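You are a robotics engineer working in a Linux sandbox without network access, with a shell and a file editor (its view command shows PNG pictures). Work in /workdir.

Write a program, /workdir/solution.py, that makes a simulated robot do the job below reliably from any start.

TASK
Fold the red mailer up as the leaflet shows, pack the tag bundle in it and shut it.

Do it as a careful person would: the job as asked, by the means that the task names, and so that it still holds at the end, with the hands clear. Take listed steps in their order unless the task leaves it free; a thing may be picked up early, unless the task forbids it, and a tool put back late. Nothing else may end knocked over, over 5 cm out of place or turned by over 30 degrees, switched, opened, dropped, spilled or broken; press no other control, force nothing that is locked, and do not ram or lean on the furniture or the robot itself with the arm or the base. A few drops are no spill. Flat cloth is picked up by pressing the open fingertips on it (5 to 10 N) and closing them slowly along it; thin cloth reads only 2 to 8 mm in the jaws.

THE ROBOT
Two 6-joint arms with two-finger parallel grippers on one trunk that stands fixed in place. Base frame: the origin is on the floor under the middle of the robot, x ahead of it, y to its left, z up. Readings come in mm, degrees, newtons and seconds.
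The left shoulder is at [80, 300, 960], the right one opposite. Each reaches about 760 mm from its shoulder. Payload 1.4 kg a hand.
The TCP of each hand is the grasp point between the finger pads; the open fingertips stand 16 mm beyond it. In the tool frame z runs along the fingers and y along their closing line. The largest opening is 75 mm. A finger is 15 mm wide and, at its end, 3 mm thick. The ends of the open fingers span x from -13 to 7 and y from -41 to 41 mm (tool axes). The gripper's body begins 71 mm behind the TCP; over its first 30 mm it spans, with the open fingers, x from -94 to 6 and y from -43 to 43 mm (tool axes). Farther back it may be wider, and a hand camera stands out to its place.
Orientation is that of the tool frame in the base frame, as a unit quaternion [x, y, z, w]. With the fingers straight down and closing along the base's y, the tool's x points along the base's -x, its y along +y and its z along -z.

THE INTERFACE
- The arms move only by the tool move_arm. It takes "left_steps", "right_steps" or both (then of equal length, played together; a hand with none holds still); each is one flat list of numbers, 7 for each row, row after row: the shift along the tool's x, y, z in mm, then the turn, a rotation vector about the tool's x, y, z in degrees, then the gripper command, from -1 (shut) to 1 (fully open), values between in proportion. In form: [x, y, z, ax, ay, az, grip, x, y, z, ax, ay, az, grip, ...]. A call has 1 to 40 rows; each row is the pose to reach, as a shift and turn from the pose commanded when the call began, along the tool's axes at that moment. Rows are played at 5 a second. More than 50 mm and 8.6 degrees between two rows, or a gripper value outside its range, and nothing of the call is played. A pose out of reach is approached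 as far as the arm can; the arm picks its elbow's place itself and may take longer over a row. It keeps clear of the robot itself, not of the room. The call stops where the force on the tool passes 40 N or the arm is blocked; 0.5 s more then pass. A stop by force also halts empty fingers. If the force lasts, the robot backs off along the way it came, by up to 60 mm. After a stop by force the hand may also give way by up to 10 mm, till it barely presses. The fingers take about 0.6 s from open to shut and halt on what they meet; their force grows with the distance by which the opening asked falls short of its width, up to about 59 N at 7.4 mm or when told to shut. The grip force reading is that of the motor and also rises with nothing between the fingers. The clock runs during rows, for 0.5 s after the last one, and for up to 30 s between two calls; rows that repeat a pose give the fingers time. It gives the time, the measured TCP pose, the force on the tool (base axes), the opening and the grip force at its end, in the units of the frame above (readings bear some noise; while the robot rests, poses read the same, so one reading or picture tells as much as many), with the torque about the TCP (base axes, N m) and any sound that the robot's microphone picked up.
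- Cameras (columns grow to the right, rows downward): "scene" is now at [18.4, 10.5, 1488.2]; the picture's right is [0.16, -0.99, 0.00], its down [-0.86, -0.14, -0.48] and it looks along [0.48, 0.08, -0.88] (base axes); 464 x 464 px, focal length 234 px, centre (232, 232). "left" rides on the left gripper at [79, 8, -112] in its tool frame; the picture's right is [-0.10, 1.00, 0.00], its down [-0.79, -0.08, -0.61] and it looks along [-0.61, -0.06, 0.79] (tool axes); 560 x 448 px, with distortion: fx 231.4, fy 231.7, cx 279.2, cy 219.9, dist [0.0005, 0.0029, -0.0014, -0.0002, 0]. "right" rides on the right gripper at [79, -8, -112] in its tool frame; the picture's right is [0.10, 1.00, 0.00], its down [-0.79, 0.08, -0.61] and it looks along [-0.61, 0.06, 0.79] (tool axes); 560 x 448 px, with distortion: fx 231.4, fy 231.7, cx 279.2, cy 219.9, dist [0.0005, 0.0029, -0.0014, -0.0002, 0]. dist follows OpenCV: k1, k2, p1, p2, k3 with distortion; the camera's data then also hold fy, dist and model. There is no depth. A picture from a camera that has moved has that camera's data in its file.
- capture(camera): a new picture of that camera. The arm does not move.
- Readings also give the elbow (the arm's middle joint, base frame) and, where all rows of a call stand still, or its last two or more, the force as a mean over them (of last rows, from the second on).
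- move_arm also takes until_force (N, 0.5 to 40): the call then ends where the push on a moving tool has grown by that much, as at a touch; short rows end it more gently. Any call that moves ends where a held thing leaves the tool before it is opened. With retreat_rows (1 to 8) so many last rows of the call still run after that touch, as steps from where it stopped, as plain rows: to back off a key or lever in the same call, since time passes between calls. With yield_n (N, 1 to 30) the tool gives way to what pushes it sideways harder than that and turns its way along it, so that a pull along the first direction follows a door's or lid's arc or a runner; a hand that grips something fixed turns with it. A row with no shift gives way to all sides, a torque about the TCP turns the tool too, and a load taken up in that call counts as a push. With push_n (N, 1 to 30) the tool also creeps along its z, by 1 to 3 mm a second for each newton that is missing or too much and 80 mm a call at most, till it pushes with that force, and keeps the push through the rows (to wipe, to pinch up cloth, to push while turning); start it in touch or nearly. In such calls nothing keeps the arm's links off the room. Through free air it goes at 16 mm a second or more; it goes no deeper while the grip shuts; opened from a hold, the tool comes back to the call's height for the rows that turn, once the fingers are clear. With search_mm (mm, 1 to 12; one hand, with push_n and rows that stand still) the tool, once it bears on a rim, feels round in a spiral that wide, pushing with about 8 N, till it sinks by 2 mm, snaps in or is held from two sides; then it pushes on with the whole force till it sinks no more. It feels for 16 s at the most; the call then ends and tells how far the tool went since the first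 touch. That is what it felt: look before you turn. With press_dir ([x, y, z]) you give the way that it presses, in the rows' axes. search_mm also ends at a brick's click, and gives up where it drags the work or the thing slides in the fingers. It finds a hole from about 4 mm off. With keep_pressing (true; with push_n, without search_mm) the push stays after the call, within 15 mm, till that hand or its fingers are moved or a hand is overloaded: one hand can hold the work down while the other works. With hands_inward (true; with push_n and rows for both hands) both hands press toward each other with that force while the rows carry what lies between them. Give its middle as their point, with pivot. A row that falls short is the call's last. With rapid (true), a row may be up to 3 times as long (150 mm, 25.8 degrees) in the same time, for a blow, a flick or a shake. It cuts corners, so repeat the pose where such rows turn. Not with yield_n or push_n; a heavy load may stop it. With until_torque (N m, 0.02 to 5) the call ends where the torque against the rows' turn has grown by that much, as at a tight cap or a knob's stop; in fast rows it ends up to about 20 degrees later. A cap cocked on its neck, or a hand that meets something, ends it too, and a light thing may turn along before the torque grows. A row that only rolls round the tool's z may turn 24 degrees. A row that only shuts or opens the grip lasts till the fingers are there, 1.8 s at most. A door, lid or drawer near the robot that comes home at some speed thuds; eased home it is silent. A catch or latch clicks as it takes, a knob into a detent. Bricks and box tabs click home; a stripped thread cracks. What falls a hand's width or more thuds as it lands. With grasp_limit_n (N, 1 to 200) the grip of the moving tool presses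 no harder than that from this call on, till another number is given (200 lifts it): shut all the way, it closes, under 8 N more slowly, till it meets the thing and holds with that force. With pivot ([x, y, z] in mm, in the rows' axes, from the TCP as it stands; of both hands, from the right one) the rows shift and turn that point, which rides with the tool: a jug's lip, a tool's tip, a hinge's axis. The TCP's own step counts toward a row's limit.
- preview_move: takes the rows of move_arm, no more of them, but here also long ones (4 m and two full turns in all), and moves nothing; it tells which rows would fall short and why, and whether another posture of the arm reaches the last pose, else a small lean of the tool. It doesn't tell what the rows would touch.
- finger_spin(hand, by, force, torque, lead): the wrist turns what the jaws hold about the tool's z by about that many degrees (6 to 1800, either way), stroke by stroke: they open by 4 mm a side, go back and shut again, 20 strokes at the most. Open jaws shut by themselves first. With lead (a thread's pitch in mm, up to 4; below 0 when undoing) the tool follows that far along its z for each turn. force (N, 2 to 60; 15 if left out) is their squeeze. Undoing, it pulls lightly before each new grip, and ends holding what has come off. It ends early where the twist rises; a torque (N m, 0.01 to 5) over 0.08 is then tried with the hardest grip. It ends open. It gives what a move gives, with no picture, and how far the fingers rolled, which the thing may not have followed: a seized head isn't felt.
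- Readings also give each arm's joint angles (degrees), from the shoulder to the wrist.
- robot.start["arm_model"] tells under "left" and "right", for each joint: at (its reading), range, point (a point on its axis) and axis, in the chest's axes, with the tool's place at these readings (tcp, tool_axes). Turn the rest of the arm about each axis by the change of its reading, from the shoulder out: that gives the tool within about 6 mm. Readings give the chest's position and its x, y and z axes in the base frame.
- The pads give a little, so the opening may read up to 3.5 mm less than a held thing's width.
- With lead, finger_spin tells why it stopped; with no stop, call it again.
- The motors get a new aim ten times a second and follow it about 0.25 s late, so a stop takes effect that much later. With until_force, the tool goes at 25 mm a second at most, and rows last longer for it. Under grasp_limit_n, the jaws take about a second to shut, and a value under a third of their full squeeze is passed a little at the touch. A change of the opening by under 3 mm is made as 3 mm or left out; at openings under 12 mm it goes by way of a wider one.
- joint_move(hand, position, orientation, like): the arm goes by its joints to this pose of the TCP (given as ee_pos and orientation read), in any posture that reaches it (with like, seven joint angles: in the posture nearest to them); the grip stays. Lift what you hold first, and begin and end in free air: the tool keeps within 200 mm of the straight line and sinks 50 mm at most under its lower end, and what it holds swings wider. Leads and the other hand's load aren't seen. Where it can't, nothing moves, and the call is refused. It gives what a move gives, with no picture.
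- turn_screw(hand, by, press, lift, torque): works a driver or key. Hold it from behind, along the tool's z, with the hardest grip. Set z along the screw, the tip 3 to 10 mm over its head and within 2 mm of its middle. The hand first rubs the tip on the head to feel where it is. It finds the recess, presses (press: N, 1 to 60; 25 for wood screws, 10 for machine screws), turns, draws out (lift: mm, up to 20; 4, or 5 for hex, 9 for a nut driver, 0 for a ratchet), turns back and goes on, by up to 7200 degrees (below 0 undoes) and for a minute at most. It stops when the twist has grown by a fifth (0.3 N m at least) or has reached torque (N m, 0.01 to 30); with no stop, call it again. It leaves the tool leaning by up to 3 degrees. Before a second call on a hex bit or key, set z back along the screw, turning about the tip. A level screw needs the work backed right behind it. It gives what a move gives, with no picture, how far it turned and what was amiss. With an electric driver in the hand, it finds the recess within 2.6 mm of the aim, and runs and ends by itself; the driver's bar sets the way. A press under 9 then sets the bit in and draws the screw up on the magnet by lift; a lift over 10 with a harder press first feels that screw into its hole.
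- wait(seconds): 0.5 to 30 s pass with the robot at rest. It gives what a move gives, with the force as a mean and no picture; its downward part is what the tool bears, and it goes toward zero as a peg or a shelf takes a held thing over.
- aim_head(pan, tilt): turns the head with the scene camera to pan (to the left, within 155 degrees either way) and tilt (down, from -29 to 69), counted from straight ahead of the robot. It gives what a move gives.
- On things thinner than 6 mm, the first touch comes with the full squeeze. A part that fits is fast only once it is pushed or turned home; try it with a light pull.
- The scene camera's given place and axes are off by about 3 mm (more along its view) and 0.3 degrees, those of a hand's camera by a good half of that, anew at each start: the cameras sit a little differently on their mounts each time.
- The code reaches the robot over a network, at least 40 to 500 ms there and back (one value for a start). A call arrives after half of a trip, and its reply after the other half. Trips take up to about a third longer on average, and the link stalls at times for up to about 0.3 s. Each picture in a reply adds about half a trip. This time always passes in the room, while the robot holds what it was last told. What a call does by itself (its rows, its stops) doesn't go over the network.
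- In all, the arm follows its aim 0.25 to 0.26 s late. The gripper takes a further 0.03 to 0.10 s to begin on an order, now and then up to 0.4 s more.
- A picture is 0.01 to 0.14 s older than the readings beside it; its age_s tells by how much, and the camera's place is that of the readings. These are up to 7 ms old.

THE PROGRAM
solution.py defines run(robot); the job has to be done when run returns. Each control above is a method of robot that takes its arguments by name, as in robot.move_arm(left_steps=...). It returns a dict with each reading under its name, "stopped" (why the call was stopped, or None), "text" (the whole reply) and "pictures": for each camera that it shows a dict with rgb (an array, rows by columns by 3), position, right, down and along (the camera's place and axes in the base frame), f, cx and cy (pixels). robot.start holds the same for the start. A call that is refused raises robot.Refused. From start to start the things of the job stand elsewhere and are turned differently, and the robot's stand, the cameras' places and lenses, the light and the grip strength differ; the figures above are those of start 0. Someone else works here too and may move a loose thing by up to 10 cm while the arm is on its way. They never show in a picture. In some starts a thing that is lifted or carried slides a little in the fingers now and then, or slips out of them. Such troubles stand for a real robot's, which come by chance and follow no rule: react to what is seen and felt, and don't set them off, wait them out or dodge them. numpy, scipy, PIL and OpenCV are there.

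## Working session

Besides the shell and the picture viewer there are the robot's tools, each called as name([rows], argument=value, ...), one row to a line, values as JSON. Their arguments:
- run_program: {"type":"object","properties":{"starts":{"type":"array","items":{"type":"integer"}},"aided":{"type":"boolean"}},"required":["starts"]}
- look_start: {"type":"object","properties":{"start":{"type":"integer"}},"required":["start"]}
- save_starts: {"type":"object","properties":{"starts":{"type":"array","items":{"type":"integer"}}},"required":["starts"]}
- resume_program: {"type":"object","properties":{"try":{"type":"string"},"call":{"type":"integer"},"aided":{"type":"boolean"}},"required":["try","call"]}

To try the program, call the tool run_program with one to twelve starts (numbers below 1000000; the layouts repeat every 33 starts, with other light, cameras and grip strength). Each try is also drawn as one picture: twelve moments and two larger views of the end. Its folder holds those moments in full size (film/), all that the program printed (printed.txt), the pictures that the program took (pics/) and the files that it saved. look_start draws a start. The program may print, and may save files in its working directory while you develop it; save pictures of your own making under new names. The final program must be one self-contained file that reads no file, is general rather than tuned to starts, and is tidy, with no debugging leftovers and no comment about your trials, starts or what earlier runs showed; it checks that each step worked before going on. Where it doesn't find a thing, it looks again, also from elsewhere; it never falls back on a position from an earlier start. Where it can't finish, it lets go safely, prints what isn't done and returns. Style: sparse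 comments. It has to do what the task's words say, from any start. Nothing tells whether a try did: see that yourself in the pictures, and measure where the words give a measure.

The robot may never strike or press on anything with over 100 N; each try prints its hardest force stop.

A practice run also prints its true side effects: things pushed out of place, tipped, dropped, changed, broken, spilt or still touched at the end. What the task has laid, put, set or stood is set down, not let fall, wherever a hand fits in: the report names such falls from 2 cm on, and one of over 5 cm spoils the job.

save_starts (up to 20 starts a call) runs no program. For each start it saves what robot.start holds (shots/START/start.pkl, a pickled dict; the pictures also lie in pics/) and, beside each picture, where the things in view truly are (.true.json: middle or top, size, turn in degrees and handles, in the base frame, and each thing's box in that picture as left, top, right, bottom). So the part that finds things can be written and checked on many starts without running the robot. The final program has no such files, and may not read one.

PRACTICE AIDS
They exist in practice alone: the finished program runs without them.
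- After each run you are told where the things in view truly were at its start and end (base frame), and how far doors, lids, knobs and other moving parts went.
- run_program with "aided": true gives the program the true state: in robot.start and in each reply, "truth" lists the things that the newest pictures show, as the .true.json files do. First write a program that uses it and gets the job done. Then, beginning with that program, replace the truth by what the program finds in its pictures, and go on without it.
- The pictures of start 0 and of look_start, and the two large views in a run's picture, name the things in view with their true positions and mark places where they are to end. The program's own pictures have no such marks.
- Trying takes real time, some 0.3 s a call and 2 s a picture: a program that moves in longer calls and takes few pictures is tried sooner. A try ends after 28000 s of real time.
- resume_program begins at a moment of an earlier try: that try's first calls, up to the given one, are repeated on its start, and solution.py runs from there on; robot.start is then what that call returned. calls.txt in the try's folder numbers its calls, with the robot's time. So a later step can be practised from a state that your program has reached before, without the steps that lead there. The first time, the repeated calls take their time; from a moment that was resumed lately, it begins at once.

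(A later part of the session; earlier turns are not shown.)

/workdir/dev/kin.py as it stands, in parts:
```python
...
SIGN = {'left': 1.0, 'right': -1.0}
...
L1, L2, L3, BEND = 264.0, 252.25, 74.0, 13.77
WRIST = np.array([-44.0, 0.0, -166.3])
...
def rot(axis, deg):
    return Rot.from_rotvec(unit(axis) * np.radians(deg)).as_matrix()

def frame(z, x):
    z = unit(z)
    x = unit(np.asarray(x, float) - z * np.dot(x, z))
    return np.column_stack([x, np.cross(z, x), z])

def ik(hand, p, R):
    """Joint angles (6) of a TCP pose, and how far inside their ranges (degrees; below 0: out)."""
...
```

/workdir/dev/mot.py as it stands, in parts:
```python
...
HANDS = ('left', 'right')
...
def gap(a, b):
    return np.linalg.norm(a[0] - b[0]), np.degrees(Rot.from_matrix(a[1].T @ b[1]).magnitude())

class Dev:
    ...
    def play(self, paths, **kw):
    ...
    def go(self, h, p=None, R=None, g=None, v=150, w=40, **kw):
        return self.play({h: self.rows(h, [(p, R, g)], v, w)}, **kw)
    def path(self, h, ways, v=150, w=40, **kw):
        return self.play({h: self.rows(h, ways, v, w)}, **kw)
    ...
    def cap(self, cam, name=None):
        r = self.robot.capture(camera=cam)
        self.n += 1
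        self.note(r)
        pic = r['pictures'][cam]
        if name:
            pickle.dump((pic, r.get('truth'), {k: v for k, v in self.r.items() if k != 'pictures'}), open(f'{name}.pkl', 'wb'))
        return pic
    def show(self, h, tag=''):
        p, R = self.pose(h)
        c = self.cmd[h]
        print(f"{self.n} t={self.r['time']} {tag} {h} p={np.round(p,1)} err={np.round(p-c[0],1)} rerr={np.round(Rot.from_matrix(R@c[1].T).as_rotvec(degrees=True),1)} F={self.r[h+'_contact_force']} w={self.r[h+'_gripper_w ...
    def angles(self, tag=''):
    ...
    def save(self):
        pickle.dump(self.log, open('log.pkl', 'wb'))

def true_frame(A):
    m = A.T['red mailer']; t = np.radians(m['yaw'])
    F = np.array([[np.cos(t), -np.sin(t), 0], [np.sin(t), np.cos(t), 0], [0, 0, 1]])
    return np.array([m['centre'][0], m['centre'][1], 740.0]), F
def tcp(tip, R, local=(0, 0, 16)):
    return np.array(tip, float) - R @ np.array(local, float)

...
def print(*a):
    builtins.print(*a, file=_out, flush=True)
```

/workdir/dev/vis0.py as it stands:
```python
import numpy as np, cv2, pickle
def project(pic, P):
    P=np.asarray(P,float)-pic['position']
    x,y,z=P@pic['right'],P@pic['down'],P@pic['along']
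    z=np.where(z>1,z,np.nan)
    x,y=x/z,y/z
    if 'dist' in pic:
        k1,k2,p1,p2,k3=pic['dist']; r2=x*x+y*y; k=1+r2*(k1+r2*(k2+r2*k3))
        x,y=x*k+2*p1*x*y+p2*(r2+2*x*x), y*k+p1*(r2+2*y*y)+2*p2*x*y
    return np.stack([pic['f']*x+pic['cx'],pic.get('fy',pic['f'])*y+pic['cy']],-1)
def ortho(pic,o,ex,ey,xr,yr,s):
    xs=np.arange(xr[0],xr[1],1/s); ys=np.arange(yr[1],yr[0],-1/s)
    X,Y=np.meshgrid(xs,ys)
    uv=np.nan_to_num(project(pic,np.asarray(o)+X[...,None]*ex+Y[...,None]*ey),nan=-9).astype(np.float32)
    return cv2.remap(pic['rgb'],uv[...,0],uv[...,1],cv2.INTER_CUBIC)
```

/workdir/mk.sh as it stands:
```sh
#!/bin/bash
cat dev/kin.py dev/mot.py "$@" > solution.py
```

run_program(starts=[11], aided=true)

```text
start 11: the program ran to its end; ended at 145 s after 52 calls; force stops 0; side effects: tag mailer is still touched; picture: runs/008_start11/film.png
truly, at the start (base frame, mm): red mailer middle [410.0, -9.0, 741.0], turned -77.0 degrees; tag bundle middle [531.0, -178.0, 751.0], turned 91.0 degrees; red mailer inside top [414.0, -8.0, 742.0], turned -77.0 degrees; red mailer left front ear middle [323.0, 72.0, 741.0], turned to -0.0 degrees (shut 90.0, open 0.0); red mailer left wall top middle [382.0, 118.0, 741.0], turned to -0.0 degrees (shut 90.0, open 0.0); red mailer left outer wall middle [388.0, 93.0, 741.0], turned to -0.0 degrees (shut 90.0, open 0.0); red mailer left inner wall middle [376.0, 143.0, 741.0], turned to 0.0 degrees (shut 90.0, open 0.0); red mailer front wall middle [343.0, -24.0, 741.0], turned to 0.0 degrees (shut 90.0, open 0.0); red mailer left back ear middle [455.0, 101.0, 741.0], turned to 0.0 degrees (shut 90.0, open 0.0); red mailer back wall middle [478.0, 6.0, 741.0], turned to -0.0 degrees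 (shut 90.0, open 0.0); red mailer left lid wing middle [527.0, 109.0, 741.0], turned to 0.0 degrees (shut 90.0, open 0.0); red mailer right front ear middle [365.0, -119.0, 741.0], turned to -0.0 degrees (shut 90.0, open 0.0); red mailer lid middle [545.0, 21.0, 741.0], turned to -0.0 degrees (shut 90.0, open 0.0); red mailer right outer wall middle [433.0, -111.0, 741.0], turned to -0.0 degrees (shut 90.0, open 0.0); red mailer right back ear middle [498.0, -90.0, 741.0], turned to 0.0 degrees (shut 90.0, open 0.0); red mailer right wall top middle [439.0, -136.0, 741.0], turned to -0.0 degrees (shut 90.0, open 0.0)
truly, at the end (base frame, mm): red mailer middle [408.0, -17.0, 741.0], turned -78.0 degrees; tag bundle middle [531.0, -178.0, 751.0], turned 91.0 degrees; red mailer inside top [412.0, -17.0, 742.0], turned -78.0 degrees; red mailer left outer wall middle [387.0, 85.0, 741.0], turned to 0.0 degrees (shut 90.0, open 0.0); red mailer left back ear middle [455.0, 92.0, 741.0], turned to 0.0 degrees (shut 90.0, open 0.0); red mailer front wall middle [341.0, -32.0, 741.0], turned to -0.0 degrees (shut 90.0, open 0.0); red mailer left wall top middle [382.0, 110.0, 741.0], turned to -0.0 degrees (shut 90.0, open 0.0); red mailer right front ear middle [362.0, -127.0, 741.0], turned to 0.0 degrees (shut 90.0, open 0.0); red mailer left inner wall middle [377.0, 135.0, 741.0], turned to -0.0 degrees (shut 90.0, open 0.0); red mailer back wall middle [476.0, -3.0, 741.0], turned to 0.0 degrees (shut 90.0, open 0.0); red mailer left front ear middle [322.0, 65.0, 741.0], turned to 0.0 degrees (shut 90.0, open 0.0); red mailer right outer wall middle [430.0, -120.0, 741.0], turned to -0.0 degrees (shut 90.0, open 0.0); red mailer left lid wing middle [527.0, 98.0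, 741.0], turned to 0.0 degrees (shut 90.0, open 0.0); red mailer right wall top middle [435.0, -145.0, 741.0], turned to -0.0 degrees (shut 90.0, open 0.0); red mailer lid middle [543.0, 11.0, 741.0], turned to -0.0 degrees (shut 90.0, open 0.0); red mailer right inner wall middle [440.0, -170.0, 741.0], turned to 0.0 degrees (shut 90.0, open 0.0)
truly, parts that move: red mailer left front ear turns from 90 (shut) to 0 (open) degrees: -0 at the start, -0 to -0 on the way, 0 at the end; red mailer left wall top turns from 90 (shut) to 0 (open) degrees: -0 at the start, -0 to -0 on the way, -0 at the end; red mailer left outer wall turns from 90 (shut) to 0 (open) degrees: -0 at the start, -0 to -0 on the way, 0 at the end; red mailer left inner wall turns from 90 (shut) to 0 (open) degrees: 0 at the start, 0 to 0 on the way, -0 at the end; red mailer front wall turns from 90 (shut) to 0 (open) degrees: 0 at the start, 0 to 0 on the way, -0 at the end; red mailer left back ear turns from 90 (shut) to 0 (open) degrees: 0 at the start, 0 to 0 on the way, 0 at the end; red mailer back wall turns from 90 (shut) to 0 (open) degrees: -0 at the start, -0 to -0 on the way, 0 at the end; red mailer left lid wing turns from 90 (shut) to 0 (open) degrees: 0 at the start, 0 to 0 on the way, 0 at the end
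```

```bash
cd /workdir; cat $(ls -d runs/* | tail -1)/out.txt
```

```text
1 t=2.4  left p=[416.1  65.3 769.8] err=[ 1.4 -0.8  0.5] rerr=[ 0.3 -0.3 -0.2] F=[0.2, 0.9, 2.9] w=4.0 gf=0.1
2 t=4.0  left p=[414.2  63.2 759.5] err=[-0.5 -2.9 15.2] rerr=[-2.4  1.4 -0. ] F=[-0.8, 9.5, 23.7] w=4.0 gf=0.1
(array([ 38.49496694,  22.92103834, 141.5583688 , -14.7014505 ,
        92.7808131 ,  27.60807832]), np.float64(33.4416311974405))
4 t=8.8  right p=[311.9 -82.9 770.9] err=[1.2 0.3 0.7] rerr=[-0.1  0.3 -0. ] F=[0.2, -0.4, 1.7] w=3.2 gf=0.1
5 t=10.0  right p=[309.8 -83.5 756.9] err=[-0.9 -0.3  0.7] rerr=[-0.1  0.4  0.1] F=[0.1, 0.2, 3.1] w=3.2 gf=0.2
6 t=11.2 46,1 right p=[326.3 -80.  756.2] err=[-0.  -0.4  0.2] rerr=[ 0.   0.2 -0.4] F=[-3.7, -1.5, 4.2] w=3.2 gf=0.6
     M[410.0, -12.0, 741.0] y-77.0 t0
8 t=12.3 35,1 right p=[328.  -80.6 755.7] err=[-9.1 -3.5 -0.1] rerr=[-0.6  2.5 -0.2] F=[-10.5, -7.4, 20.3] w=3.2 gf=0.0
     M[410.0, -12.0, 741.0] y-77.0 t0
10 t=13.5 35,20 right p=[335.1 -77.8 764.8] err=[-4.  -1.1 -2.4] rerr=[-0.   1.1 -0. ] F=[0.5, 0.9, -1.8] w=3.2 gf=0.1
     M[410.0, -12.0, 741.0] y-77.0 t0
12 t=14.8 35,40 right p=[343.3 -74.9 776.6] err=[-1.7  0.4 -1.1] rerr=[ 0.2  0.2 -0.1] F=[-0.5, 0.9, -3.0] w=3.2 gf=0.0
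     M[410.0, -12.0, 741.0] y-77.0 t0
14 t=16.2 35,60 right p=[353.2 -72.7 784.8] err=[-0.9  0.5 -0.7] rerr=[ 0.1 -0.1 -0.2] F=[-0.6, 0.1, -1.0] w=3.2 gf=0.0
     M[410.0, -12.0, 741.0] y-77.0 t0
16 t=17.5 35,80 right p=[365.2 -70.  790.8] err=[-0.   0.6  1.1] rerr=[ 0.1 -0.3 -0.3] F=[-2.3, -0.7, -2.0] w=3.2 gf=0.0
     M[410.0, -12.0, 741.0] y-77.0 t0
18 t=19.9 max 90 right p=[370.5 -68.7 793.4] err=[-0.7  0.6  0.2] rerr=[ 0.1 -0.4 -0.4] F=[-2.9, -1.0, 1.4] w=3.2 gf=0.0
     M[410.0, -12.0, 741.0] y-77.0 t0
    rest M[410.0, -13.0, 741.0] y-77.0 t0
    after 10 s M[410.0, -13.0, 741.0] y-77.0 t0
23 t=37.1 max 110 right p=[385.  -66.  791.5] err=[1.2 0.3 0.6] rerr=[ 0.  -0.4 -0.3] F=[-3.4, -1.7, 1.5] w=3.2 gf=0.1
     M[410.0, -13.0, 741.0] y-77.0 t0
    rest M[410.0, -14.0, 741.0] y-77.0 t0
    after 10 s M[410.0, -14.0, 741.0] y-78.0 t0
28 t=55.8 max 125 right p=[392.5 -63.4 786.9] err=[0.1 1.  0.6] rerr=[ 0.1 -0.3 -0.4] F=[-3.1, -0.7, 0.1] w=3.2 gf=0.2
     M[410.0, -14.0, 741.0] y-78.0 t0
    rest M[410.0, -14.0, 741.0] y-78.0 t0
    after 10 s M[409.0, -15.0, 741.0] y-78.0 t0
33 t=75.6 max 140 right p=[398.1 -63.5 779.9] err=[-1.4 -0.8  0.3] rerr=[-0.2  0.2 -0.3] F=[-3.6, -1.0, 0.6] w=3.2 gf=0.0
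     M[409.0, -15.0, 741.0] y-78.0 t0
    rest M[409.0, -15.0, 741.0] y-78.0 t0
    after 10 s M[409.0, -16.0, 741.0] y-78.0 t0
38 t=96.7 max 155 right p=[403.3 -62.4 771.3] err=[-1.4 -0.9  0. ] rerr=[-0.3  0.2 -0.4] F=[-2.7, -0.7, 1.7] w=3.2 gf=0.1
     M[409.0, -16.0, 741.0] y-78.0 t0
    rest M[409.0, -16.0, 741.0] y-78.0 t0
    after 10 s M[409.0, -16.0, 741.0] y-78.0 t0
    held 20 M[408.0, -17.0, 741.0] y-78.0 t0
    rest M[408.0, -17.0, 741.0] y-78.0 t0
```

```bash
cd /workdir; python3 sheet.py last r06 r08 r10 -r 140,150,420,374 -s 2
```

```text
(no output)
```

View /workdir/v/a.png

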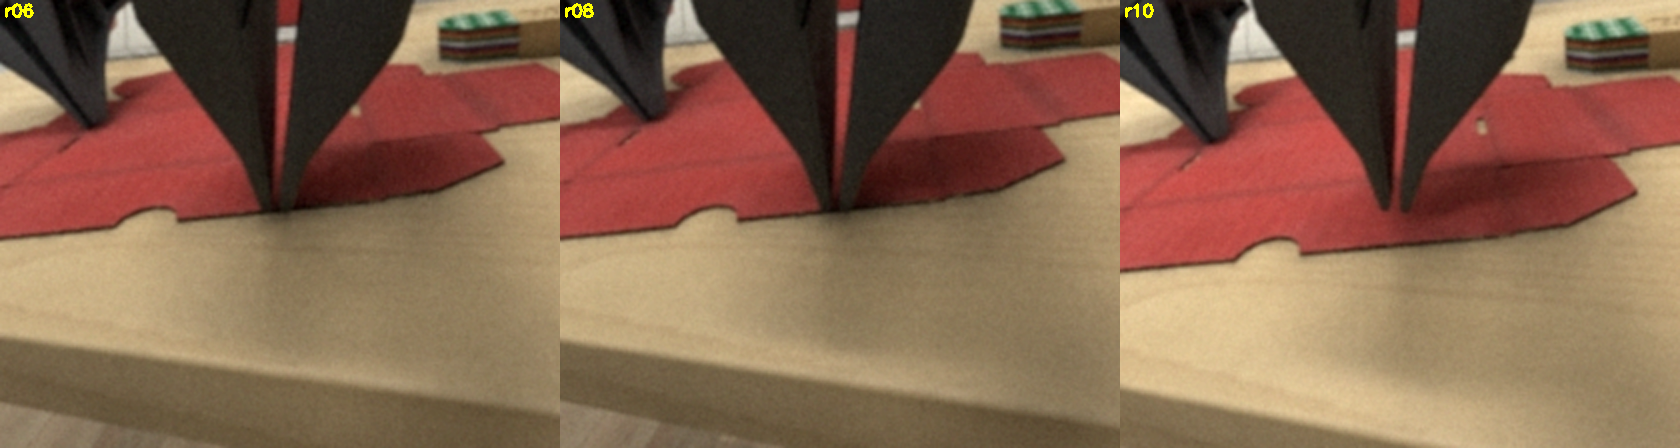

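```bash
cd /workdir; cat >> dev/kin.py <<'E'

def fk(hand, q):
    """TCP pose at joint angles q, with each joint's axis and a point on it."""
    s = SIGN[hand]
    q = np.radians(np.asarray(q, float) - [0, 0, BEND, -BEND, 90, 0])
    a = -s * q[0]
    up = np.array([0, 0, 1.0])
    er, et = np.array([np.cos(a), np.sin(a), 0]), np.array([-np.sin(a), np.cos(a), 0])
    way = [er * np.sin(t) + up * np.cos(t) for t in np.cumsum(q[1:4])]
    base = np.array([60, 300 * s, 960.0])
    p1 = base + 20 * er
    p2 = p1 + L1 * way[0]
    p3 = p2 + L2 * way[1]
    w = p3 + L3 * way[2]
    x0 = np.cross(et, way[2])
    z = way[2] * np.cos(q[4]) + et * np.sin(s * q[4])
    x = x0 * np.cos(q[5]) - s * np.cross(z, x0) * np.sin(q[5])
    R = np.column_stack([x, np.cross(z, x), z])
    return w - R @ WRIST, R, np.array([-s * up, et, et, et, -s * x0, -s * z]), np.array([base, p1, p2, p3, w, w])

def jacobian(hand, q, at=None):
    p, R, axes, points = fk(hand, q)
    return np.vstack([np.cross(axes, (p if at is None else at) - points).T, axes.T])
E
cat > dev/stiff.py <<'E'
import sys,glob; sys.path.insert(0,'/workdir/dev')
from kin import *
import pickle
np.set_printoptions(precision=2,suppress=True,linewidth=200)
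for h in ['left','right']:
    q=np.array([20,30,90,40,70,30.]); p,R,_,_=fk(h,q); print(ik(h,p,R)[0]); J=jacobian(h,q)
    print(np.abs(np.array([(fk(h,q+np.eye(6)[i]*1e-3)[0]-p)/np.radians(1e-3) for i in range(6)]).T-J[:3]).max())
X=[];Y=[]
for f in sorted(glob.glob('/workdir/runs/*/log.pkl')):
    for cmd,r in pickle.load(open(f,'rb')):
        for h in cmd:
            qc=ik(h,*cmd[h][:2])[0]; q=ik(h,r[h+'_ee_pos'],Rot.from_quat(r[h+'_orientation']).as_matrix())[0]
            q=np.delete(r[h+'_joint angles'],2)
            J=jacobian(h,q); tau=J[:3].T@r[h+'_contact_force']/1000+J[3:].T@r[h+'_torque']
            X.append(q-qc); Y.append(tau)
X=np.array(X);Y=np.array(Y)
for j in range(6):
    A=np.c_[np.radians(X[:,j]),np.ones(len(X))]; c=np.linalg.lstsq(A,Y[:,j],rcond=None)[0]
    print(j,c,'res',np.std(Y[:,j]-A@c).round(3),'range',X[:,j].min().round(1),X[:,j].max().round(1), np.percentile(Y[:,j],[10,25,50,75,90]))
E
python3 dev/stiff.py
```

```text
[20. 30. 90. 40. 70. 30.]
0.0033996531854967316
[20. 30. 90. 40. 70. 30.]
0.0033996531854967316
0 [317.53  -0.16] res 0.496 range -1.3 0.3 [-3.33 -2.5  -0.51  0.01  0.22]
1 [365.06  -0.51] res 1.28 range -1.5 0.6 [-7.7  -5.95 -1.32 -0.06  0.24]
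2 [207.69  -0.21] res 0.951 range -0.9 0.9 [-3.43 -2.74 -1.15  0.05  0.53]
3 [ 5.87 -0.02] res 0.52 range -0.8 3.0 [-0.47 -0.24 -0.    0.29  0.62]
4 [14.33  0.03] res 0.182 range -4.4 7.3 [-0.95 -0.75 -0.11  0.06  0.45]
5 [13.14  0.04] res 0.072 range -2.3 0.8 [-0.13 -0.01  0.05  0.15  0.19]
```

```bash
cd /workdir; cat > dev/avg.py <<'E'
import json,glob,numpy as np,collections
np.set_printoptions(precision=2,suppress=True)
D=collections.defaultdict(list)
for i in range(33):
    th={}
    for c in ['scene','left','right']:
        for t in json.load(open(f'shots/{i}/pics/000_{c}.true.json'))['things']: th[t['name']]=t
    m=th['red mailer']; t=np.radians(m['yaw']); F=np.array([[np.cos(t),-np.sin(t),0],[np.sin(t),np.cos(t),0],[0,0,1]])
    for n,x in th.items():
        for k in ['centre','pivot','top','handles']:
            if k in x and n.startswith('red'):
                p=F.T@(np.array(x[k]).reshape(-1,3)[0]-m['centre'])
                nn=n.replace('red mailer','')
                if 'left' in nn: p[0]*=-1
                D[nn.replace('left','').replace('right',''),k].append(p)
for k in sorted(D):
    a=np.array(D[k]); print(k,len(a),'|u|',np.abs(a[:,0]).mean().round(2),'v',a[:,1].mean().round(2),'sd',a.std(0))
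E
python3 dev/avg.py
```

```text
('', 'centre') 33 |u| 0.0 v 0.0 sd [0. 0. 0.]
('  back ear', 'centre') 64 |u| 97.84 v 67.81 sd [0.54 0.68 0.  ]
('  back ear', 'handles') 64 |u| 112.38 v 64.05 sd [0.49 0.73 0.  ]
('  back ear', 'pivot') 64 |u| 78.47 v 70.11 sd [0.56 0.55 0.  ]
('  front ear', 'centre') 52 |u| 97.83 v -67.75 sd [0.45 0.66 0.  ]
('  front ear', 'handles') 52 |u| 112.39 v -64.03 sd [0.47 0.63 0.  ]
('  front ear', 'pivot') 52 |u| 78.3 v -69.94 sd [0.5 0.5 0. ]
('  inner wall', 'centre') 47 |u| 155.45 v 0.21 sd [0.43 0.84 0.  ]
('  inner wall', 'handles') 47 |u| 170.83 v 0.18 sd [0.36 0.94 0.  ]
('  inner wall', 'pivot') 47 |u| 132.55 v 0.11 sd [0.39 0.83 0.  ]
('  lid wing', 'centre') 36 |u| 89.28 v 139.47 sd [0.78 0.77 0.  ]
('  lid wing', 'handles') 36 |u| 103.38 v 149.09 sd [0.83 0.76 0.  ]
('  lid wing', 'pivot') 36 |u| 72.43 v 137.08 sd [0.79 0.47 0.  ]
('  outer wall', 'centre') 63 |u| 104.49 v 0.13 sd [0.39 0.73 0.  ]
('  outer wall', 'pivot') 63 |u| 80.82 v 0.14 sd [0.42 0.53 0.  ]
('  wall top', 'centre') 52 |u| 130.23 v 0.04 sd [0.41 0.8  0.  ]
('  wall top', 'pivot') 52 |u| 127.8 v 0.03 sd [0.42 0.73 0.  ]
(' back wall', 'centre') 32 |u| 0.48 v 69.68 sd [0.55 0.45 0.  ]
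(' back wall', 'pivot') 32 |u| 0.38 v 45.97 sd [0.43 0.32 0.  ]
(' front wall', 'centre') 30 |u| 0.39 v -69.04 sd [0.44 0.47 0.  ]
(' front wall', 'pivot') 30 |u| 0.42 v -45.99 sd [0.49 0.36 0.  ]
(' inside', 'top') 33 |u| 0.38 v 4.0 sd [0.44 0.31 0.  ]
(' lid', 'centre') 27 |u| 0.75 v 138.03 sd [0.84 0.42 0.  ]
(' lid', 'pivot') 27 |u| 0.56 v 93.11 sd [0.62 0.32 0.  ]
(' tuck flap', 'centre') 13 |u| 1.13 v 203.14 sd [1.16 0.37 0.  ]
(' tuck flap', 'handles') 13 |u| 1.0 v 215.9 sd [1.12 0.41 0.  ]
(' tuck flap', 'pivot') 13 |u| 0.92 v 182.69 sd [1.03 0.43 0.  ]
```

```bash
cd /workdir; cat > dev/mosaic.py <<'E'
import sys; sys.path.insert(0,'/workdir/dev')
from vis0 import *
from kin import *
from scipy.optimize import least_squares
from scipy.ndimage import map_coordinates
np.set_printoptions(precision=2,suppress=True,linewidth=200)
half=[(10,-92),(78.4,-92),(97,-90),(119,-75),(119,-52),(115,-48),(78.4,-48)],[(80.8,-46),(132.5,-46),(132.5,-43),(178,-40),(178,40),(132.5,43),(132.5,46),(80.8,46)],[(78.4,48),(115,48),(119,52),(119,75),(97,90),(78.4,92)],[(72.4,94),(85,100),(98,113),(108,132),(108,160),(72.4,180),(72.4,183),(67,183),(67,206),(62,218),(50,223),(0,223)]
def samples():
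    P=[];N=[]
    for s in(1,-1):
        for ch in half:
            for a,b in zip(ch,ch[1:]):
                a,b=np.array(a,float),np.array(b,float); L=np.linalg.norm(b-a)
                if L<10: continue
                if abs(a[1])<49 and abs(b[1])<49 and min(a[0],b[0])<100: continue
                for t in np.arange(3,L-2,4)/L:
                    p=a+(b-a)*t; n=np.array([b[1]-a[1],a[0]-b[0]])/L
                    P.append([s*p[0],p[1],1.5]);N.append([s*n[0],n[1],0])
    return np.array(P),np.array(N)
P,N=samples()
def moved(pic,x):
    R=Rot.from_rotvec(np.radians(x[3:])).as_matrix(); q=dict(pic)
    q['position']=pic['position']+x[:3]
    for k in('right','down','along'): q[k]=R@pic[k]
    return q
def inbox(pic,o,F):
    q=dict(pic); q['position']=F.T@(pic['position']-o)
    for k in('right','down','along'): q[k]=F.T@pic[k]
    return q
def fit(pic):
    im=pic['rgb'].astype(np.float32); c=cv2.GaussianBlur(im[...,0]-1.25*im[...,1],(0,0),0.6); g=im[...,1]
    x=np.zeros(6)
    for rng in (20,14,8,4,3):
        cam=moved(pic,x); uv=project(cam,P); d=project(cam,P+N)-uv
        T=np.c_[-N[:,1],N[:,0],N[:,2]]; tt=project(cam,P+T)-uv; n=np.c_[tt[:,1],-tt[:,0]]; n/=np.linalg.norm(n,axis=1)[:,None]; n*=np.sign((n*d).sum(1))[:,None]
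        ok=np.isfinite(uv[:,0])&(uv[:,0]>5)&(uv[:,0]<im.shape[1]-5)&(uv[:,1]>5)&(uv[:,1]<im.shape[0]-5)
        s=np.arange(-rng-2,rng+2.1,0.5); pts=uv[ok,None]+s[:,None]*n[ok,None]
        v=map_coordinates(c,[pts[...,1],pts[...,0]],order=1,mode='nearest'); gg=map_coordinates(g,[pts[...,1],pts[...,0]],order=1,mode='nearest')
        e=(v[:,2:-6]-v[:,6:-2])*(gg[:,8:]>60); k=e.argmax(1).clip(1,e.shape[1]-2); i=np.arange(len(k))
        sub=0.5*(e[i,k-1]-e[i,k+1])/np.minimum(e[i,k-1]-2*e[i,k]+e[i,k+1],-1e-3)
        off=s[4+k]+0.5*sub.clip(-1,1); good=e[i,k]>15
        Q=P[ok][good]; tgt=(uv[ok]+off[:,None]*n[ok])[good]; nn=n[ok][good]
        r=least_squares(lambda x:np.r_[((project(moved(pic,x),Q)-tgt)*nn).sum(1),x[:3]/10,x[3:]/5],x,loss='cauchy',f_scale=max(rng/5,0.6)); x=r.x
    return moved(pic,x),x,len(Q),np.median(np.abs(r.fun))
if __name__=='__main__':
    import glob
    acc=0;wt=0; s=4
    xs=np.arange(-190,190,1/s); ys=np.arange(235,-105,-1/s); X,Y=np.meshgrid(xs,ys); G=np.dstack([X,Y,X*0+1.5])
    for f in glob.glob('runs/005_start0/b*.pkl')+['runs/006_start11/l0.pkl','runs/006_start11/r0.pkl']:
        pic,tr,_=pickle.load(open(f,'rb')); m=[t for t in tr if t['name']=='red mailer'][0]
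        F=rot([0,0,1],m['yaw']); cam,x,n,res=fit(inbox(pic,np.array([*m['centre'][:2],740]),F)); print(f,x,n,res)
        uv=np.nan_to_num(project(cam,G),nan=-9).astype(np.float32)
        bad=cv2.dilate(cv2.morphologyEx((pic['rgb'][...,0]<62).astype(np.uint8),cv2.MORPH_OPEN,np.ones((3,3))),np.ones((9,9)))
        w=cv2.remap(1-bad.astype(np.float32),uv[...,0],uv[...,1],cv2.INTER_LINEAR)
        d=G-cam['position']; w=w*(200/np.linalg.norm(d,axis=2))**8
        acc=acc+w[...,None]*cv2.remap(pic['rgb'],uv[...,0],uv[...,1],cv2.INTER_CUBIC); wt=wt+w
    im=cv2.convertScaleAbs((acc/np.maximum(wt,1e-9)[...,None])[...,::-1],alpha=1.5)
    for u in range(-180,181,20): cv2.line(im,(int((u+190)*s),0),(int((u+190)*s),im.shape[0]),(200,200,0),1); cv2.putText(im,str(u),(int((u+190)*s)+2,12),0,0.45,(255,255,255))
    for v in range(-100,231,20): cv2.line(im,(0,int((235-v)*s)),(im.shape[1],int((235-v)*s)),(200,200,0),1); cv2.putText(im,str(v),(2,int((235-v)*s)-2),0,0.45,(255,255,255))
    cv2.imwrite('v/a.png',im)
E
python3 dev/mosaic.py
```

```text
runs/005_start0/b5.pkl [-4.75  1.28 -2.45  0.95  0.91 -3.14] 157 0.31507363713234054
runs/005_start0/b4.pkl [ 8.23 -6.64 -4.19  1.95  3.77 -1.34] 100 0.45624504654178116
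runs/005_start0/b0.pkl [ 6.84  0.78  3.56 -0.01  2.82 -2.21] 127 0.30269016462629633
runs/005_start0/b2.pkl [-11.87  -1.39   1.43   1.15  -0.65  -4.05] 122 0.3840879447201109
runs/005_start0/b1.pkl [ 2.82 -0.77 -1.5   1.01  2.09 -2.85] 139 0.32467416116745484
runs/005_start0/b3.pkl [ -1.74  -3.72 -12.69   3.12   2.63  -2.11] 84 0.3531179545731764
runs/006_start11/l0.pkl [-4.13  7.97 -0.14 -0.36  2.41 -1.59] 141 0.30082869149506464
runs/006_start11/r0.pkl [-1.88 -3.93 -3.04  0.31 -0.15 -1.36] 232 0.26273828537552474
```

View /workdir/v/a.png

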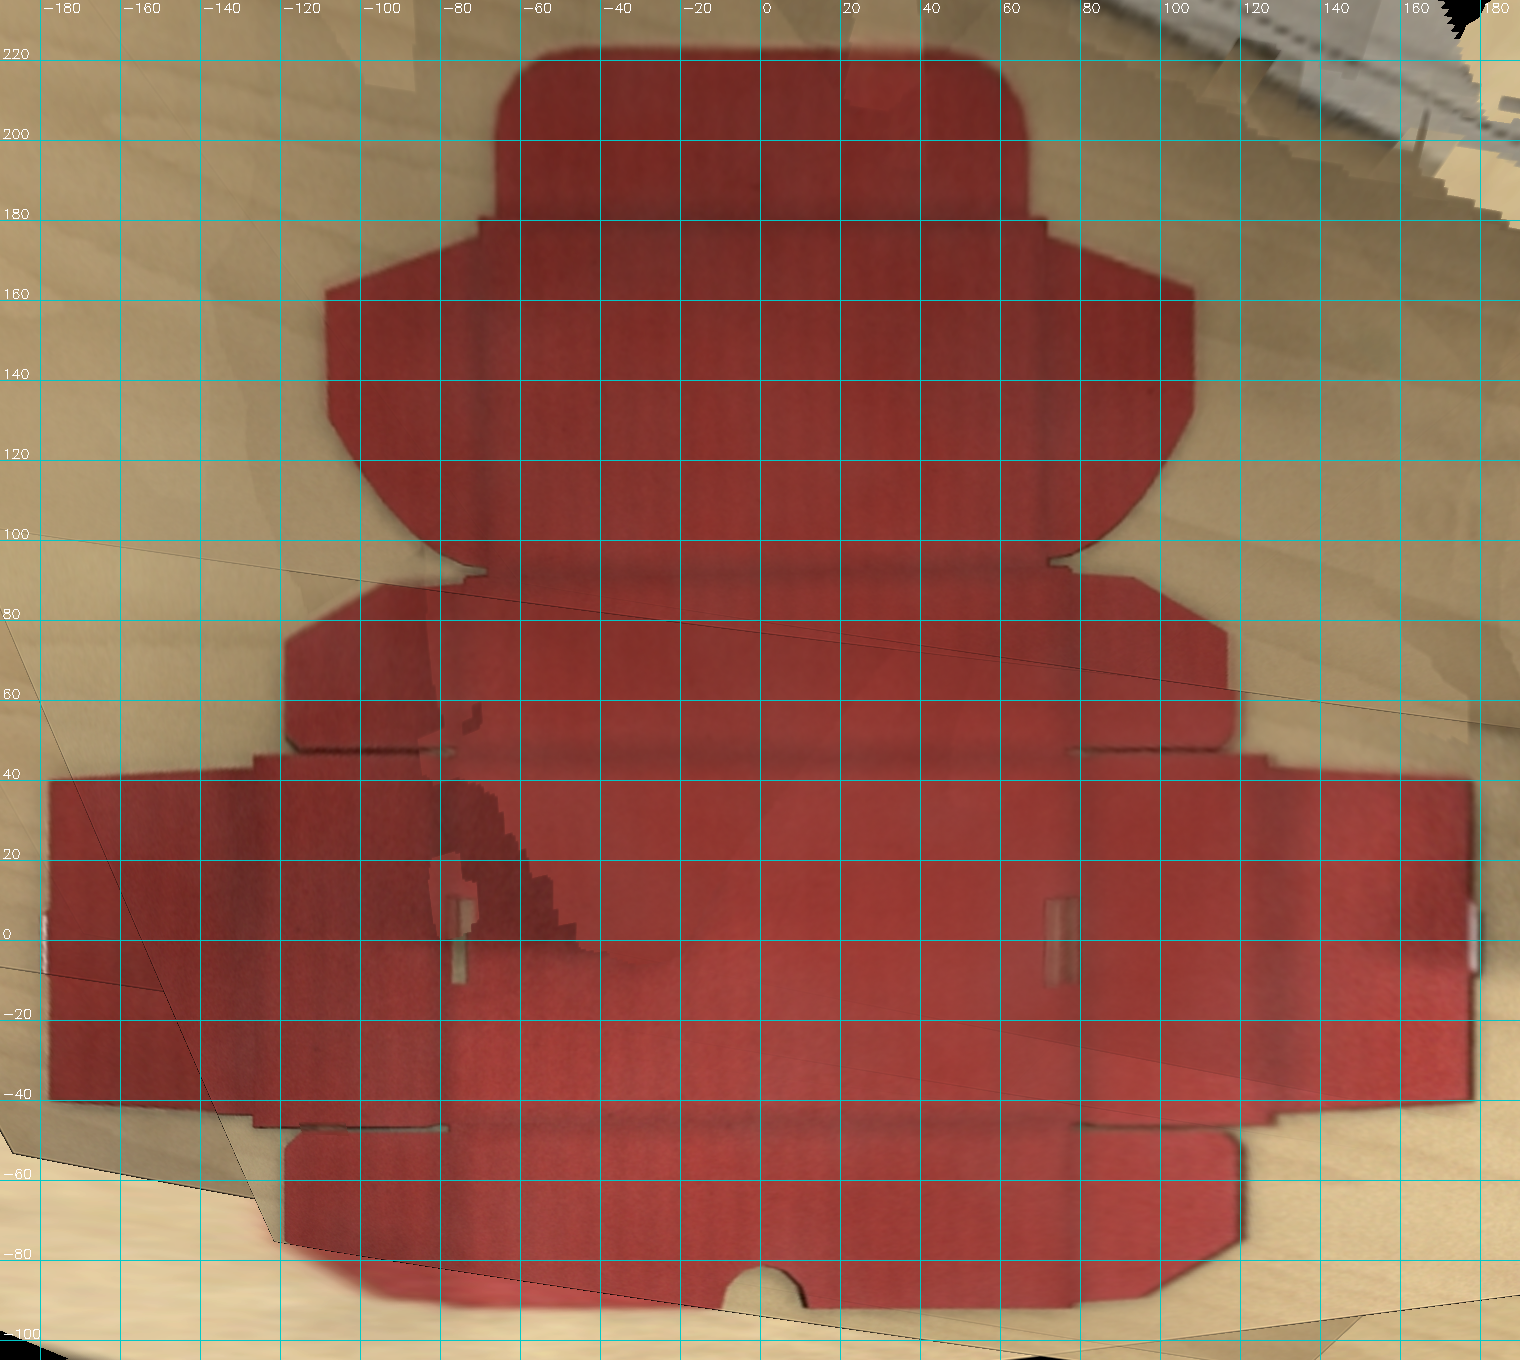

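```bash
cd /workdir; cat > dev/e2.py <<'E'
def run(robot):
    A=Dev(robot)
    o,F=true_frame(A)
    W=lambda u,v,z: o+F@[u,v,z]
    D=lambda u,v,z: F@np.array([u,v,z],float)
    RL=frame(D(0.7,0,-1),D(0,-1,0))
    A.path('left',[(tcp(W(-30,0,120),RL),RL,-0.9),(tcp(W(-30,0,15),RL),)]); A.show('left')
    A.go('left',tcp(W(-40,0,-6),RL),v=30);A.show('left')
    A.cap('left'); o,F=true_frame(A)
    t=np.radians(45)
    RR=frame(D(-np.sin(t),0,-np.cos(t)),D(0,-1,0))
    s=np.sign(RR[:,1]@D(1,0,0)); loc=(0,s*39,16)
    A.path('right',[(tcp(W(200,-20,120),RR,loc),RR,1),(tcp(W(200,-20,15),RR,loc),)]); A.show('right')
    A.go('right',tcp(W(195,-20,0),RR,loc),v=30); A.show('right')
    for u,z in [(175,0),(160,0),(158,8),(154,14),(150,22),(145,30),(140,38)]:
        A.go('right',tcp(W(u,-20,z),RR,loc),v=25); A.show('right',f'u={u},{z}')
        A.cap('right'); A.angles()
    o,F=true_frame(A)
    def arc(r,a): return tcp(W(132.5+r*np.cos(np.radians(a)),-20,r*np.sin(np.radians(a))),RR,loc)
    for amax in [80,100,115,130,145,160,175]:
        A.path('right',[(arc(36,a),) for a in range(60,amax+1,5)],v=60); A.show('right',f'max {amax}'); A.cap('right',f'r{A.n:02d}'); A.angles()
        A.path('right',[(arc(36,a),) for a in range(amax,29,-5)],v=60); A.cap('right'); A.angles('rest')
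        if amax in (100,145): robot.wait(seconds=10); A.cap('right'); A.angles('after 10 s')
    A.path('right',[(arc(36,a),) for a in range(60,amax+1,5)],v=60); robot.wait(seconds=20); A.cap('right'); A.angles('held 20')
    A.path('right',[(arc(36,a),) for a in range(amax,29,-5)],v=60); A.cap('right'); A.angles('rest')
    robot.wait(seconds=30); A.cap('right'); A.angles('after 30 s')
    robot.wait(seconds=30); A.cap('right'); A.angles('after 60 s')
    A.save()
E
./mk.sh dev/e2.py
```

```text
(no output)
```

run_program(starts=[11], aided=true)

```text
start 11: the program ran to its end; ended at 196 s after 60 calls; force stops 0; side effects: tag mailer is still touched; tag mailer right inner is still touched; picture: runs/009_start11/film.png
truly, at the start (base frame, mm): red mailer middle [410.0, -9.0, 741.0], turned -77.0 degrees; tag bundle middle [531.0, -178.0, 751.0], turned 91.0 degrees; red mailer inside top [414.0, -8.0, 742.0], turned -77.0 degrees; red mailer left front ear middle [323.0, 72.0, 741.0], turned to -0.0 degrees (shut 90.0, open 0.0); red mailer left wall top middle [382.0, 118.0, 741.0], turned to -0.0 degrees (shut 90.0, open 0.0); red mailer left outer wall middle [388.0, 93.0, 741.0], turned to -0.0 degrees (shut 90.0, open 0.0); red mailer left inner wall middle [376.0, 143.0, 741.0], turned to 0.0 degrees (shut 90.0, open 0.0); red mailer front wall middle [343.0, -24.0, 741.0], turned to 0.0 degrees (shut 90.0, open 0.0); red mailer left back ear middle [455.0, 101.0, 741.0], turned to 0.0 degrees (shut 90.0, open 0.0); red mailer back wall middle [478.0, 6.0, 741.0], turned to -0.0 degrees (shut 90.0, open 0.0); red mailer left lid wing middle [527.0, 109.0, 741.0], turned to 0.0 degrees (shut 90.0, open 0.0); red mailer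 right front ear middle [365.0, -119.0, 741.0], turned to -0.0 degrees (shut 90.0, open 0.0); red mailer lid middle [545.0, 21.0, 741.0], turned to -0.0 degrees (shut 90.0, open 0.0); red mailer right outer wall middle [433.0, -111.0, 741.0], turned to -0.0 degrees (shut 90.0, open 0.0); red mailer right back ear middle [498.0, -90.0, 741.0], turned to 0.0 degrees (shut 90.0, open 0.0); red mailer right wall top middle [439.0, -136.0, 741.0], turned to -0.0 degrees (shut 90.0, open 0.0)
truly, at the end (base frame, mm): red mailer middle [411.0, -12.0, 741.0], turned -77.0 degrees; tag bundle middle [531.0, -178.0, 751.0], turned 91.0 degrees; red mailer inside top [415.0, -11.0, 742.0], turned -77.0 degrees; red mailer right inner wall middle [444.0, -161.0, 751.0], turned to 27.9 degrees (shut 90.0, open 0.0); red mailer right wall top middle [439.0, -139.0, 741.0], turned to -1.1 degrees (shut 90.0, open 0.0); red mailer left outer wall middle [388.0, 90.0, 741.0], turned to 0.0 degrees (shut 90.0, open 0.0); red mailer right outer wall middle [433.0, -114.0, 741.0], turned to 0.1 degrees (shut 90.0, open 0.0); red mailer back wall middle [479.0, 3.0, 741.0], turned to 0.0 degrees (shut 90.0, open 0.0); red mailer left back ear middle [456.0, 98.0, 741.0], turned to 0.0 degrees (shut 90.0, open 0.0); red mailer front wall middle [343.0, -27.0, 741.0], turned to 0.0 degrees (shut 90.0, open 0.0); red mailer left wall top middle [383.0, 115.0, 741.0], turned to -0.0 degrees (shut 90.0, open 0.0); red mailer right front ear middle [366.0, -122.0, 741.0], turned to 0.0 degrees (shut 90.0, open 0.0); red mailer left front ear middle [323.0, 69.0, 741.0], turned to 0.0 degrees (shut 90.0, open 0.0); red mailer left inner wall middle [377.0, 140.0, 741.0], turned to -0.0 degrees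 (shut 90.0, open 0.0); red mailer right back ear middle [498.0, -93.0, 741.0], turned to 0.0 degrees (shut 90.0, open 0.0); red mailer lid middle [545.0, 18.0, 741.0], turned to -0.0 degrees (shut 90.0, open 0.0)
truly, parts that move: red mailer left front ear turns from 90 (shut) to 0 (open) degrees: -0 at the start, -0 to -0 on the way, 0 at the end; red mailer left wall top turns from 90 (shut) to 0 (open) degrees: -0 at the start, -0 to -0 on the way, -0 at the end; red mailer left outer wall turns from 90 (shut) to 0 (open) degrees: -0 at the start, -0 to -0 on the way, 0 at the end; red mailer left inner wall turns from 90 (shut) to 0 (open) degrees: 0 at the start, 0 to 0 on the way, -0 at the end; red mailer front wall turns from 90 (shut) to 0 (open) degrees: 0 at the start, 0 to 0 on the way, 0 at the end; red mailer left back ear turns from 90 (shut) to 0 (open) degrees: 0 at the start, 0 to 0 on the way, 0 at the end; red mailer back wall turns from 90 (shut) to 0 (open) degrees: -0 at the start, -0 to -0 on the way, 0 at the end; red mailer left lid wing turns from 90 (shut) to 0 (open) degrees: 0 at the start, 0 to 0 on the way, 0 at the end
```

```bash
cd /workdir; cat $(ls -d runs/* | tail -1)/out.txt | cut -c1-150
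```

```text
1 t=2.4  left p=[402.1  27.8 768.4] err=[ 0.9 -1.4  0.3] rerr=[ 0.1 -0.4 -0.3] F=[2.2, 0.1, 1.4] w=4.0 gf=0.1
2 t=3.8  left p=[399.8  29.9 761.6] err=[ 0.9 -9.  14.5] rerr=[-3.8  0.8 -0.7] F=[-1.4, 6.2, 17.4] w=3.6 gf=0.1
4 t=8.0  right p=[ 431.9 -192.5  794.4] err=[0.1 0.  0.5] rerr=[-0.4 -0.2  0.2] F=[-0.3, -0.9, 1.1] w=74.9 gf=0.1
5 t=9.2  right p=[ 430.6 -189.1  780.1] err=[-0.1 -1.4  1.2] rerr=[-0.5 -0.2  0.1] F=[2.1, -1.2, 4.0] w=74.9 gf=0.0
6 t=10.6 u=175,0 right p=[ 428.3 -175.2  779.6] err=[ 2.1 -7.   0.7] rerr=[-1.5 -0.5 -0.1] F=[6.1, -8.6, 7.6] w=74.9 gf=0.0
     M[410.0, -10.0, 741.0] y-77.0 t0
8 t=12.0 u=160,0 right p=[ 425.7 -165.7  778.3] err=[  2.9 -12.1  -0.6] rerr=[-2.7 -0.6  0. ] F=[6.1, -11.4, 10.5] w=74.9 gf=0.0
     M[410.0, -10.0, 741.0] y-77.0 t0
10 t=13.1 u=158,8 right p=[ 425.  -165.2  779.7] err=[  2.6 -13.6  -7.2] rerr=[-3.7 -1.2  0.5] F=[7.1, -9.1, 2.7] w=74.9 gf=0.2
     M[410.0, -10.0, 741.0] y-77.0 t0
12 t=14.2 u=154,14 right p=[ 424.2 -163.9  781.4] err=[  2.7 -16.2 -11.5] rerr=[-4.9 -1.9  1.1] F=[6.2, -8.9, -2.7] w=74.9 gf=0.0
     M[410.0, -10.0, 741.0] y-77.0 t0 riw=1 rwt=1
14 t=15.4 u=150,22 right p=[ 423.7 -162.2  789.1] err=[  3.1 -18.4 -11.8] rerr=[-5.4 -2.2  1.3] F=[7.0, -9.9, 0.1] w=74.9 gf=0.2
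     M[410.0, -10.0, 741.0] y-77.0 t0 riw=6 rwt=5
16 t=16.5 u=145,30 right p=[ 423.1 -159.1  797.8] err=[  3.6 -20.2 -11.1] rerr=[-5.9 -2.1  1.3] F=[3.9, -10.6, 1.2] w=74.9 gf=0.0
     M[410.0, -10.0, 741.0] y-77.0 t0 riw=13 rwt=10
18 t=17.7 u=140,38 right p=[ 422.4 -153.9  806. ] err=[  4.1 -19.8 -10.9] rerr=[-5.9 -2.   1. ] F=[3.7, -11.0, 4.1] w=74.9 gf=0.2
     M[410.0, -10.0, 741.0] y-77.0 t0 riw=25 rwt=10
20 t=19.6 max 80 right p=[ 422.7 -153.2  806.3] err=[  4.6 -19.4  -8. ] rerr=[-5.5 -2.   0.8] F=[6.7, -13.4, 7.5] w=74.9 gf=0.6
     M[410.0, -10.0, 741.0] y-77.0 t0 riw=35 rwt=3
    rest M[410.0, -10.0, 741.0] y-77.0 t0 riw=15
24 t=25.3 max 100 right p=[ 416.9 -125.6  823.4] err=[ 1.6 -3.9  9.1] rerr=[-0.5  0.2 -0.6] F=[1.2, -1.4, 11.8] w=74.5 gf=0.2
     M[410.0, -10.0, 741.0] y-77.0 t0 riw=63
    rest M[410.0, -10.0, 741.0] y-77.0 t0 riw=29 rwt=-1
    after 10 s M[410.0, -10.0, 741.0] y-78.0 t0 riw=28 rwt=-1
29 t=43.1 max 115 right p=[ 412.  -113.7  810.7] err=[-1.2 -0.8 -0.8] rerr=[-0.2  0.3  0.1] F=[3.8, -0.5, -0.5] w=74.9 gf=0.1
     M[410.0, -10.0, 741.0] y-78.0 t0 rwt=-1 riw=32
    rest M[411.0, -10.0, 741.0] y-78.0 t0 riw=29 rwt=-1
33 t=51.5 max 130 right p=[ 411.3 -106.2  806.7] err=[-0.2 -1.   0.2] rerr=[-0.1 -0.   0.2] F=[-0.9, -0.9, 0.3] w=74.9 gf=0.0
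     M[411.0, -10.0, 741.0] y-78.0 t0 rwt=-1 riw=32
    rest M[411.0, -10.0, 741.0] y-78.0 t0 riw=30 rwt=-1
37 t=61.0 max 145 right p=[409.6 -99.7 800.5] err=[-0.4 -0.7  1. ] rerr=[-0.1  0.1  0.1] F=[-0.5, -0.3, 0.9] w=74.9 gf=0.1
     M[411.0, -10.0, 741.0] y-78.0 t0 rwt=-1 riw=32
    rest M[411.0, -11.0, 741.0] y-78.0 t0 riw=29 rwt=-1
    after 10 s M[411.0, -11.0, 741.0] y-77.0 t0 riw=28 rwt=-1
42 t=82.6 max 160 right p=[409.2 -95.4 791.4] err=[ 0.1 -0.6  0.2] rerr=[-0.2  0.   0.1] F=[-2.8, -1.1, 0.9] w=74.9 gf=0.0
     M[411.0, -11.0, 741.0] y-77.0 t0 rwt=-1 riw=32
    rest M[411.0, -11.0, 741.0] y-78.0 t0 riw=28 rwt=-1
46 t=94.4 max 175 right p=[408.5 -93.5 782.8] err=[-0.1 -0.7  0.8] rerr=[-0.1 -0.1  0.1] F=[0.8, -0.7, 1.7] w=74.9 gf=0.0
     M[411.0, -11.0, 741.0] y-78.0 t0 rwt=-1 riw=32
    rest M[411.0, -11.0, 741.0] y-78.0 t0 riw=30 rwt=-1
    held 20 M[411.0, -11.0, 741.0] y-78.0 t0 rwt=-1 riw=32
    rest M[411.0, -11.0, 741.0] y-78.0 t0 riw=30 rwt=-1
    after 30 s M[411.0, -12.0, 741.0] y-77.0 t0 riw=28 rwt=-1
    after 60 s M[411.0, -12.0, 741.0] y-77.0 t0 riw=28 rwt=-1
```

```bash
cd /workdir; cat >> dev/mot.py <<'E'

def jrows(A, h, q1, g=None, speed=1.0):
    p0, R0, g0 = A.cmd[h]
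    g = g0 if g is None else g
    q0 = ik(h, p0, R0)[0]
    fine = [fk(h, q0 + (q1 - q0) * t)[:2] for t in np.linspace(0, 1, 21)]
    steps = np.array([gap(a, b) for a, b in zip(fine, fine[1:])]).max(0) * 20
    n = int(max(steps[0] / 40, steps[1] / 7.5, abs(g - g0) / 0.7) / speed) + 1
    return [(*fk(h, q0 + (q1 - q0) * t)[:2], g0 + (g - g0) * t) for t in np.arange(1, n + 1) / n]
HP = np.array([[0,0,16],[7,45,-71],[7,-45,-71],[-94,45,-71],[-94,-45,-71],[105,25,-100],[105,-25,-100],[105,25,-140],[105,-25,-140],[-44,0,-200]], float)
E
cat > dev/e3.py <<'E'
def run(robot):
    A=Dev(robot)
    A.cap('scene','scene0')
    o,F=true_frame(A)
    rng=np.random.default_rng(int(o[0]))
    U=np.array([(178,0),(-178,0),(178,40),(-178,40),(178,-40),(-178,-40),(100,-88),(-100,-88),(0,-92),(119,70),(-119,70),(108,150),(-108,150),(50,223),(-50,223)],float)
    P=o+np.c_[U,U[:,0]*0]@F.T
    for h in HANDS:
        other='right' if h=='left' else 'left'
        A.play({other:jrows(A,other,np.array([-50,0,100,70,90,0.]),-1),h:jrows(A,h,ik(h,*A.cmd[h][:2])[0],-1)})
        pic=robot.start['pictures'][h]; p0=np.array(robot.start[h+'_ee_pos']); R0=Rot.from_quat(robot.start[h+'_orientation']).as_matrix()
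        cp=R0.T@(pic['position']-p0); C=R0.T@np.c_[pic['right'],pic['down'],pic['along']]
        Q=[]
        for it in range(60000):
            q=rng.uniform([-20,0,50,-30,35,-110],[80,90,160,85,145,110])
            p,R,_,_=fk(h,q)
            H=p+HP@R.T
            if H[:,2].min()<785 or H[:,2].min()>880 or H[:,0].max()>560 or H[:,0].min()<150 or R[2,2]>-0.45: continue
            c=(P-p-R@cp)@R@C
            uv=231*c[:,:2]/c[:,2:]+[279,220]
            vis=(c[:,2]>0)&(uv[:,0]>10)&(uv[:,0]<550)&(uv[:,1]>10)&(uv[:,1]<400)&~((abs(uv[:,0]-290)<130)&(uv[:,1]>260))&(c[:,2]<330)
            if vis.sum()>=11: Q.append(q)
            if len(Q)>=22: break
        print(h,len(Q),it)
        for k,q in enumerate(Q):
            q0=ik(h,*A.cmd[h][:2])[0]
            lift=np.zeros(6)
            while min((lambda p,R:(p+HP@R.T)[:,2].min())(*fk(h,a+(b-a)*t)[:2]) for a,b in((q0,(q0+q)/2+lift),((q0+q)/2+lift,q)) for t in np.linspace(0,1,9))<775 and lift[1]>-30: lift+=[0,-3,0,0,0,0]
            if lift[1]<0: A.play({h:jrows(A,h,(q0+q)/2+lift)})
            A.play({h:jrows(A,h,q)})
            A.cap(h,f'{h}{k:02d}')
    A.save()
E
./mk.sh dev/e3.py
```

```text
(no output)
```

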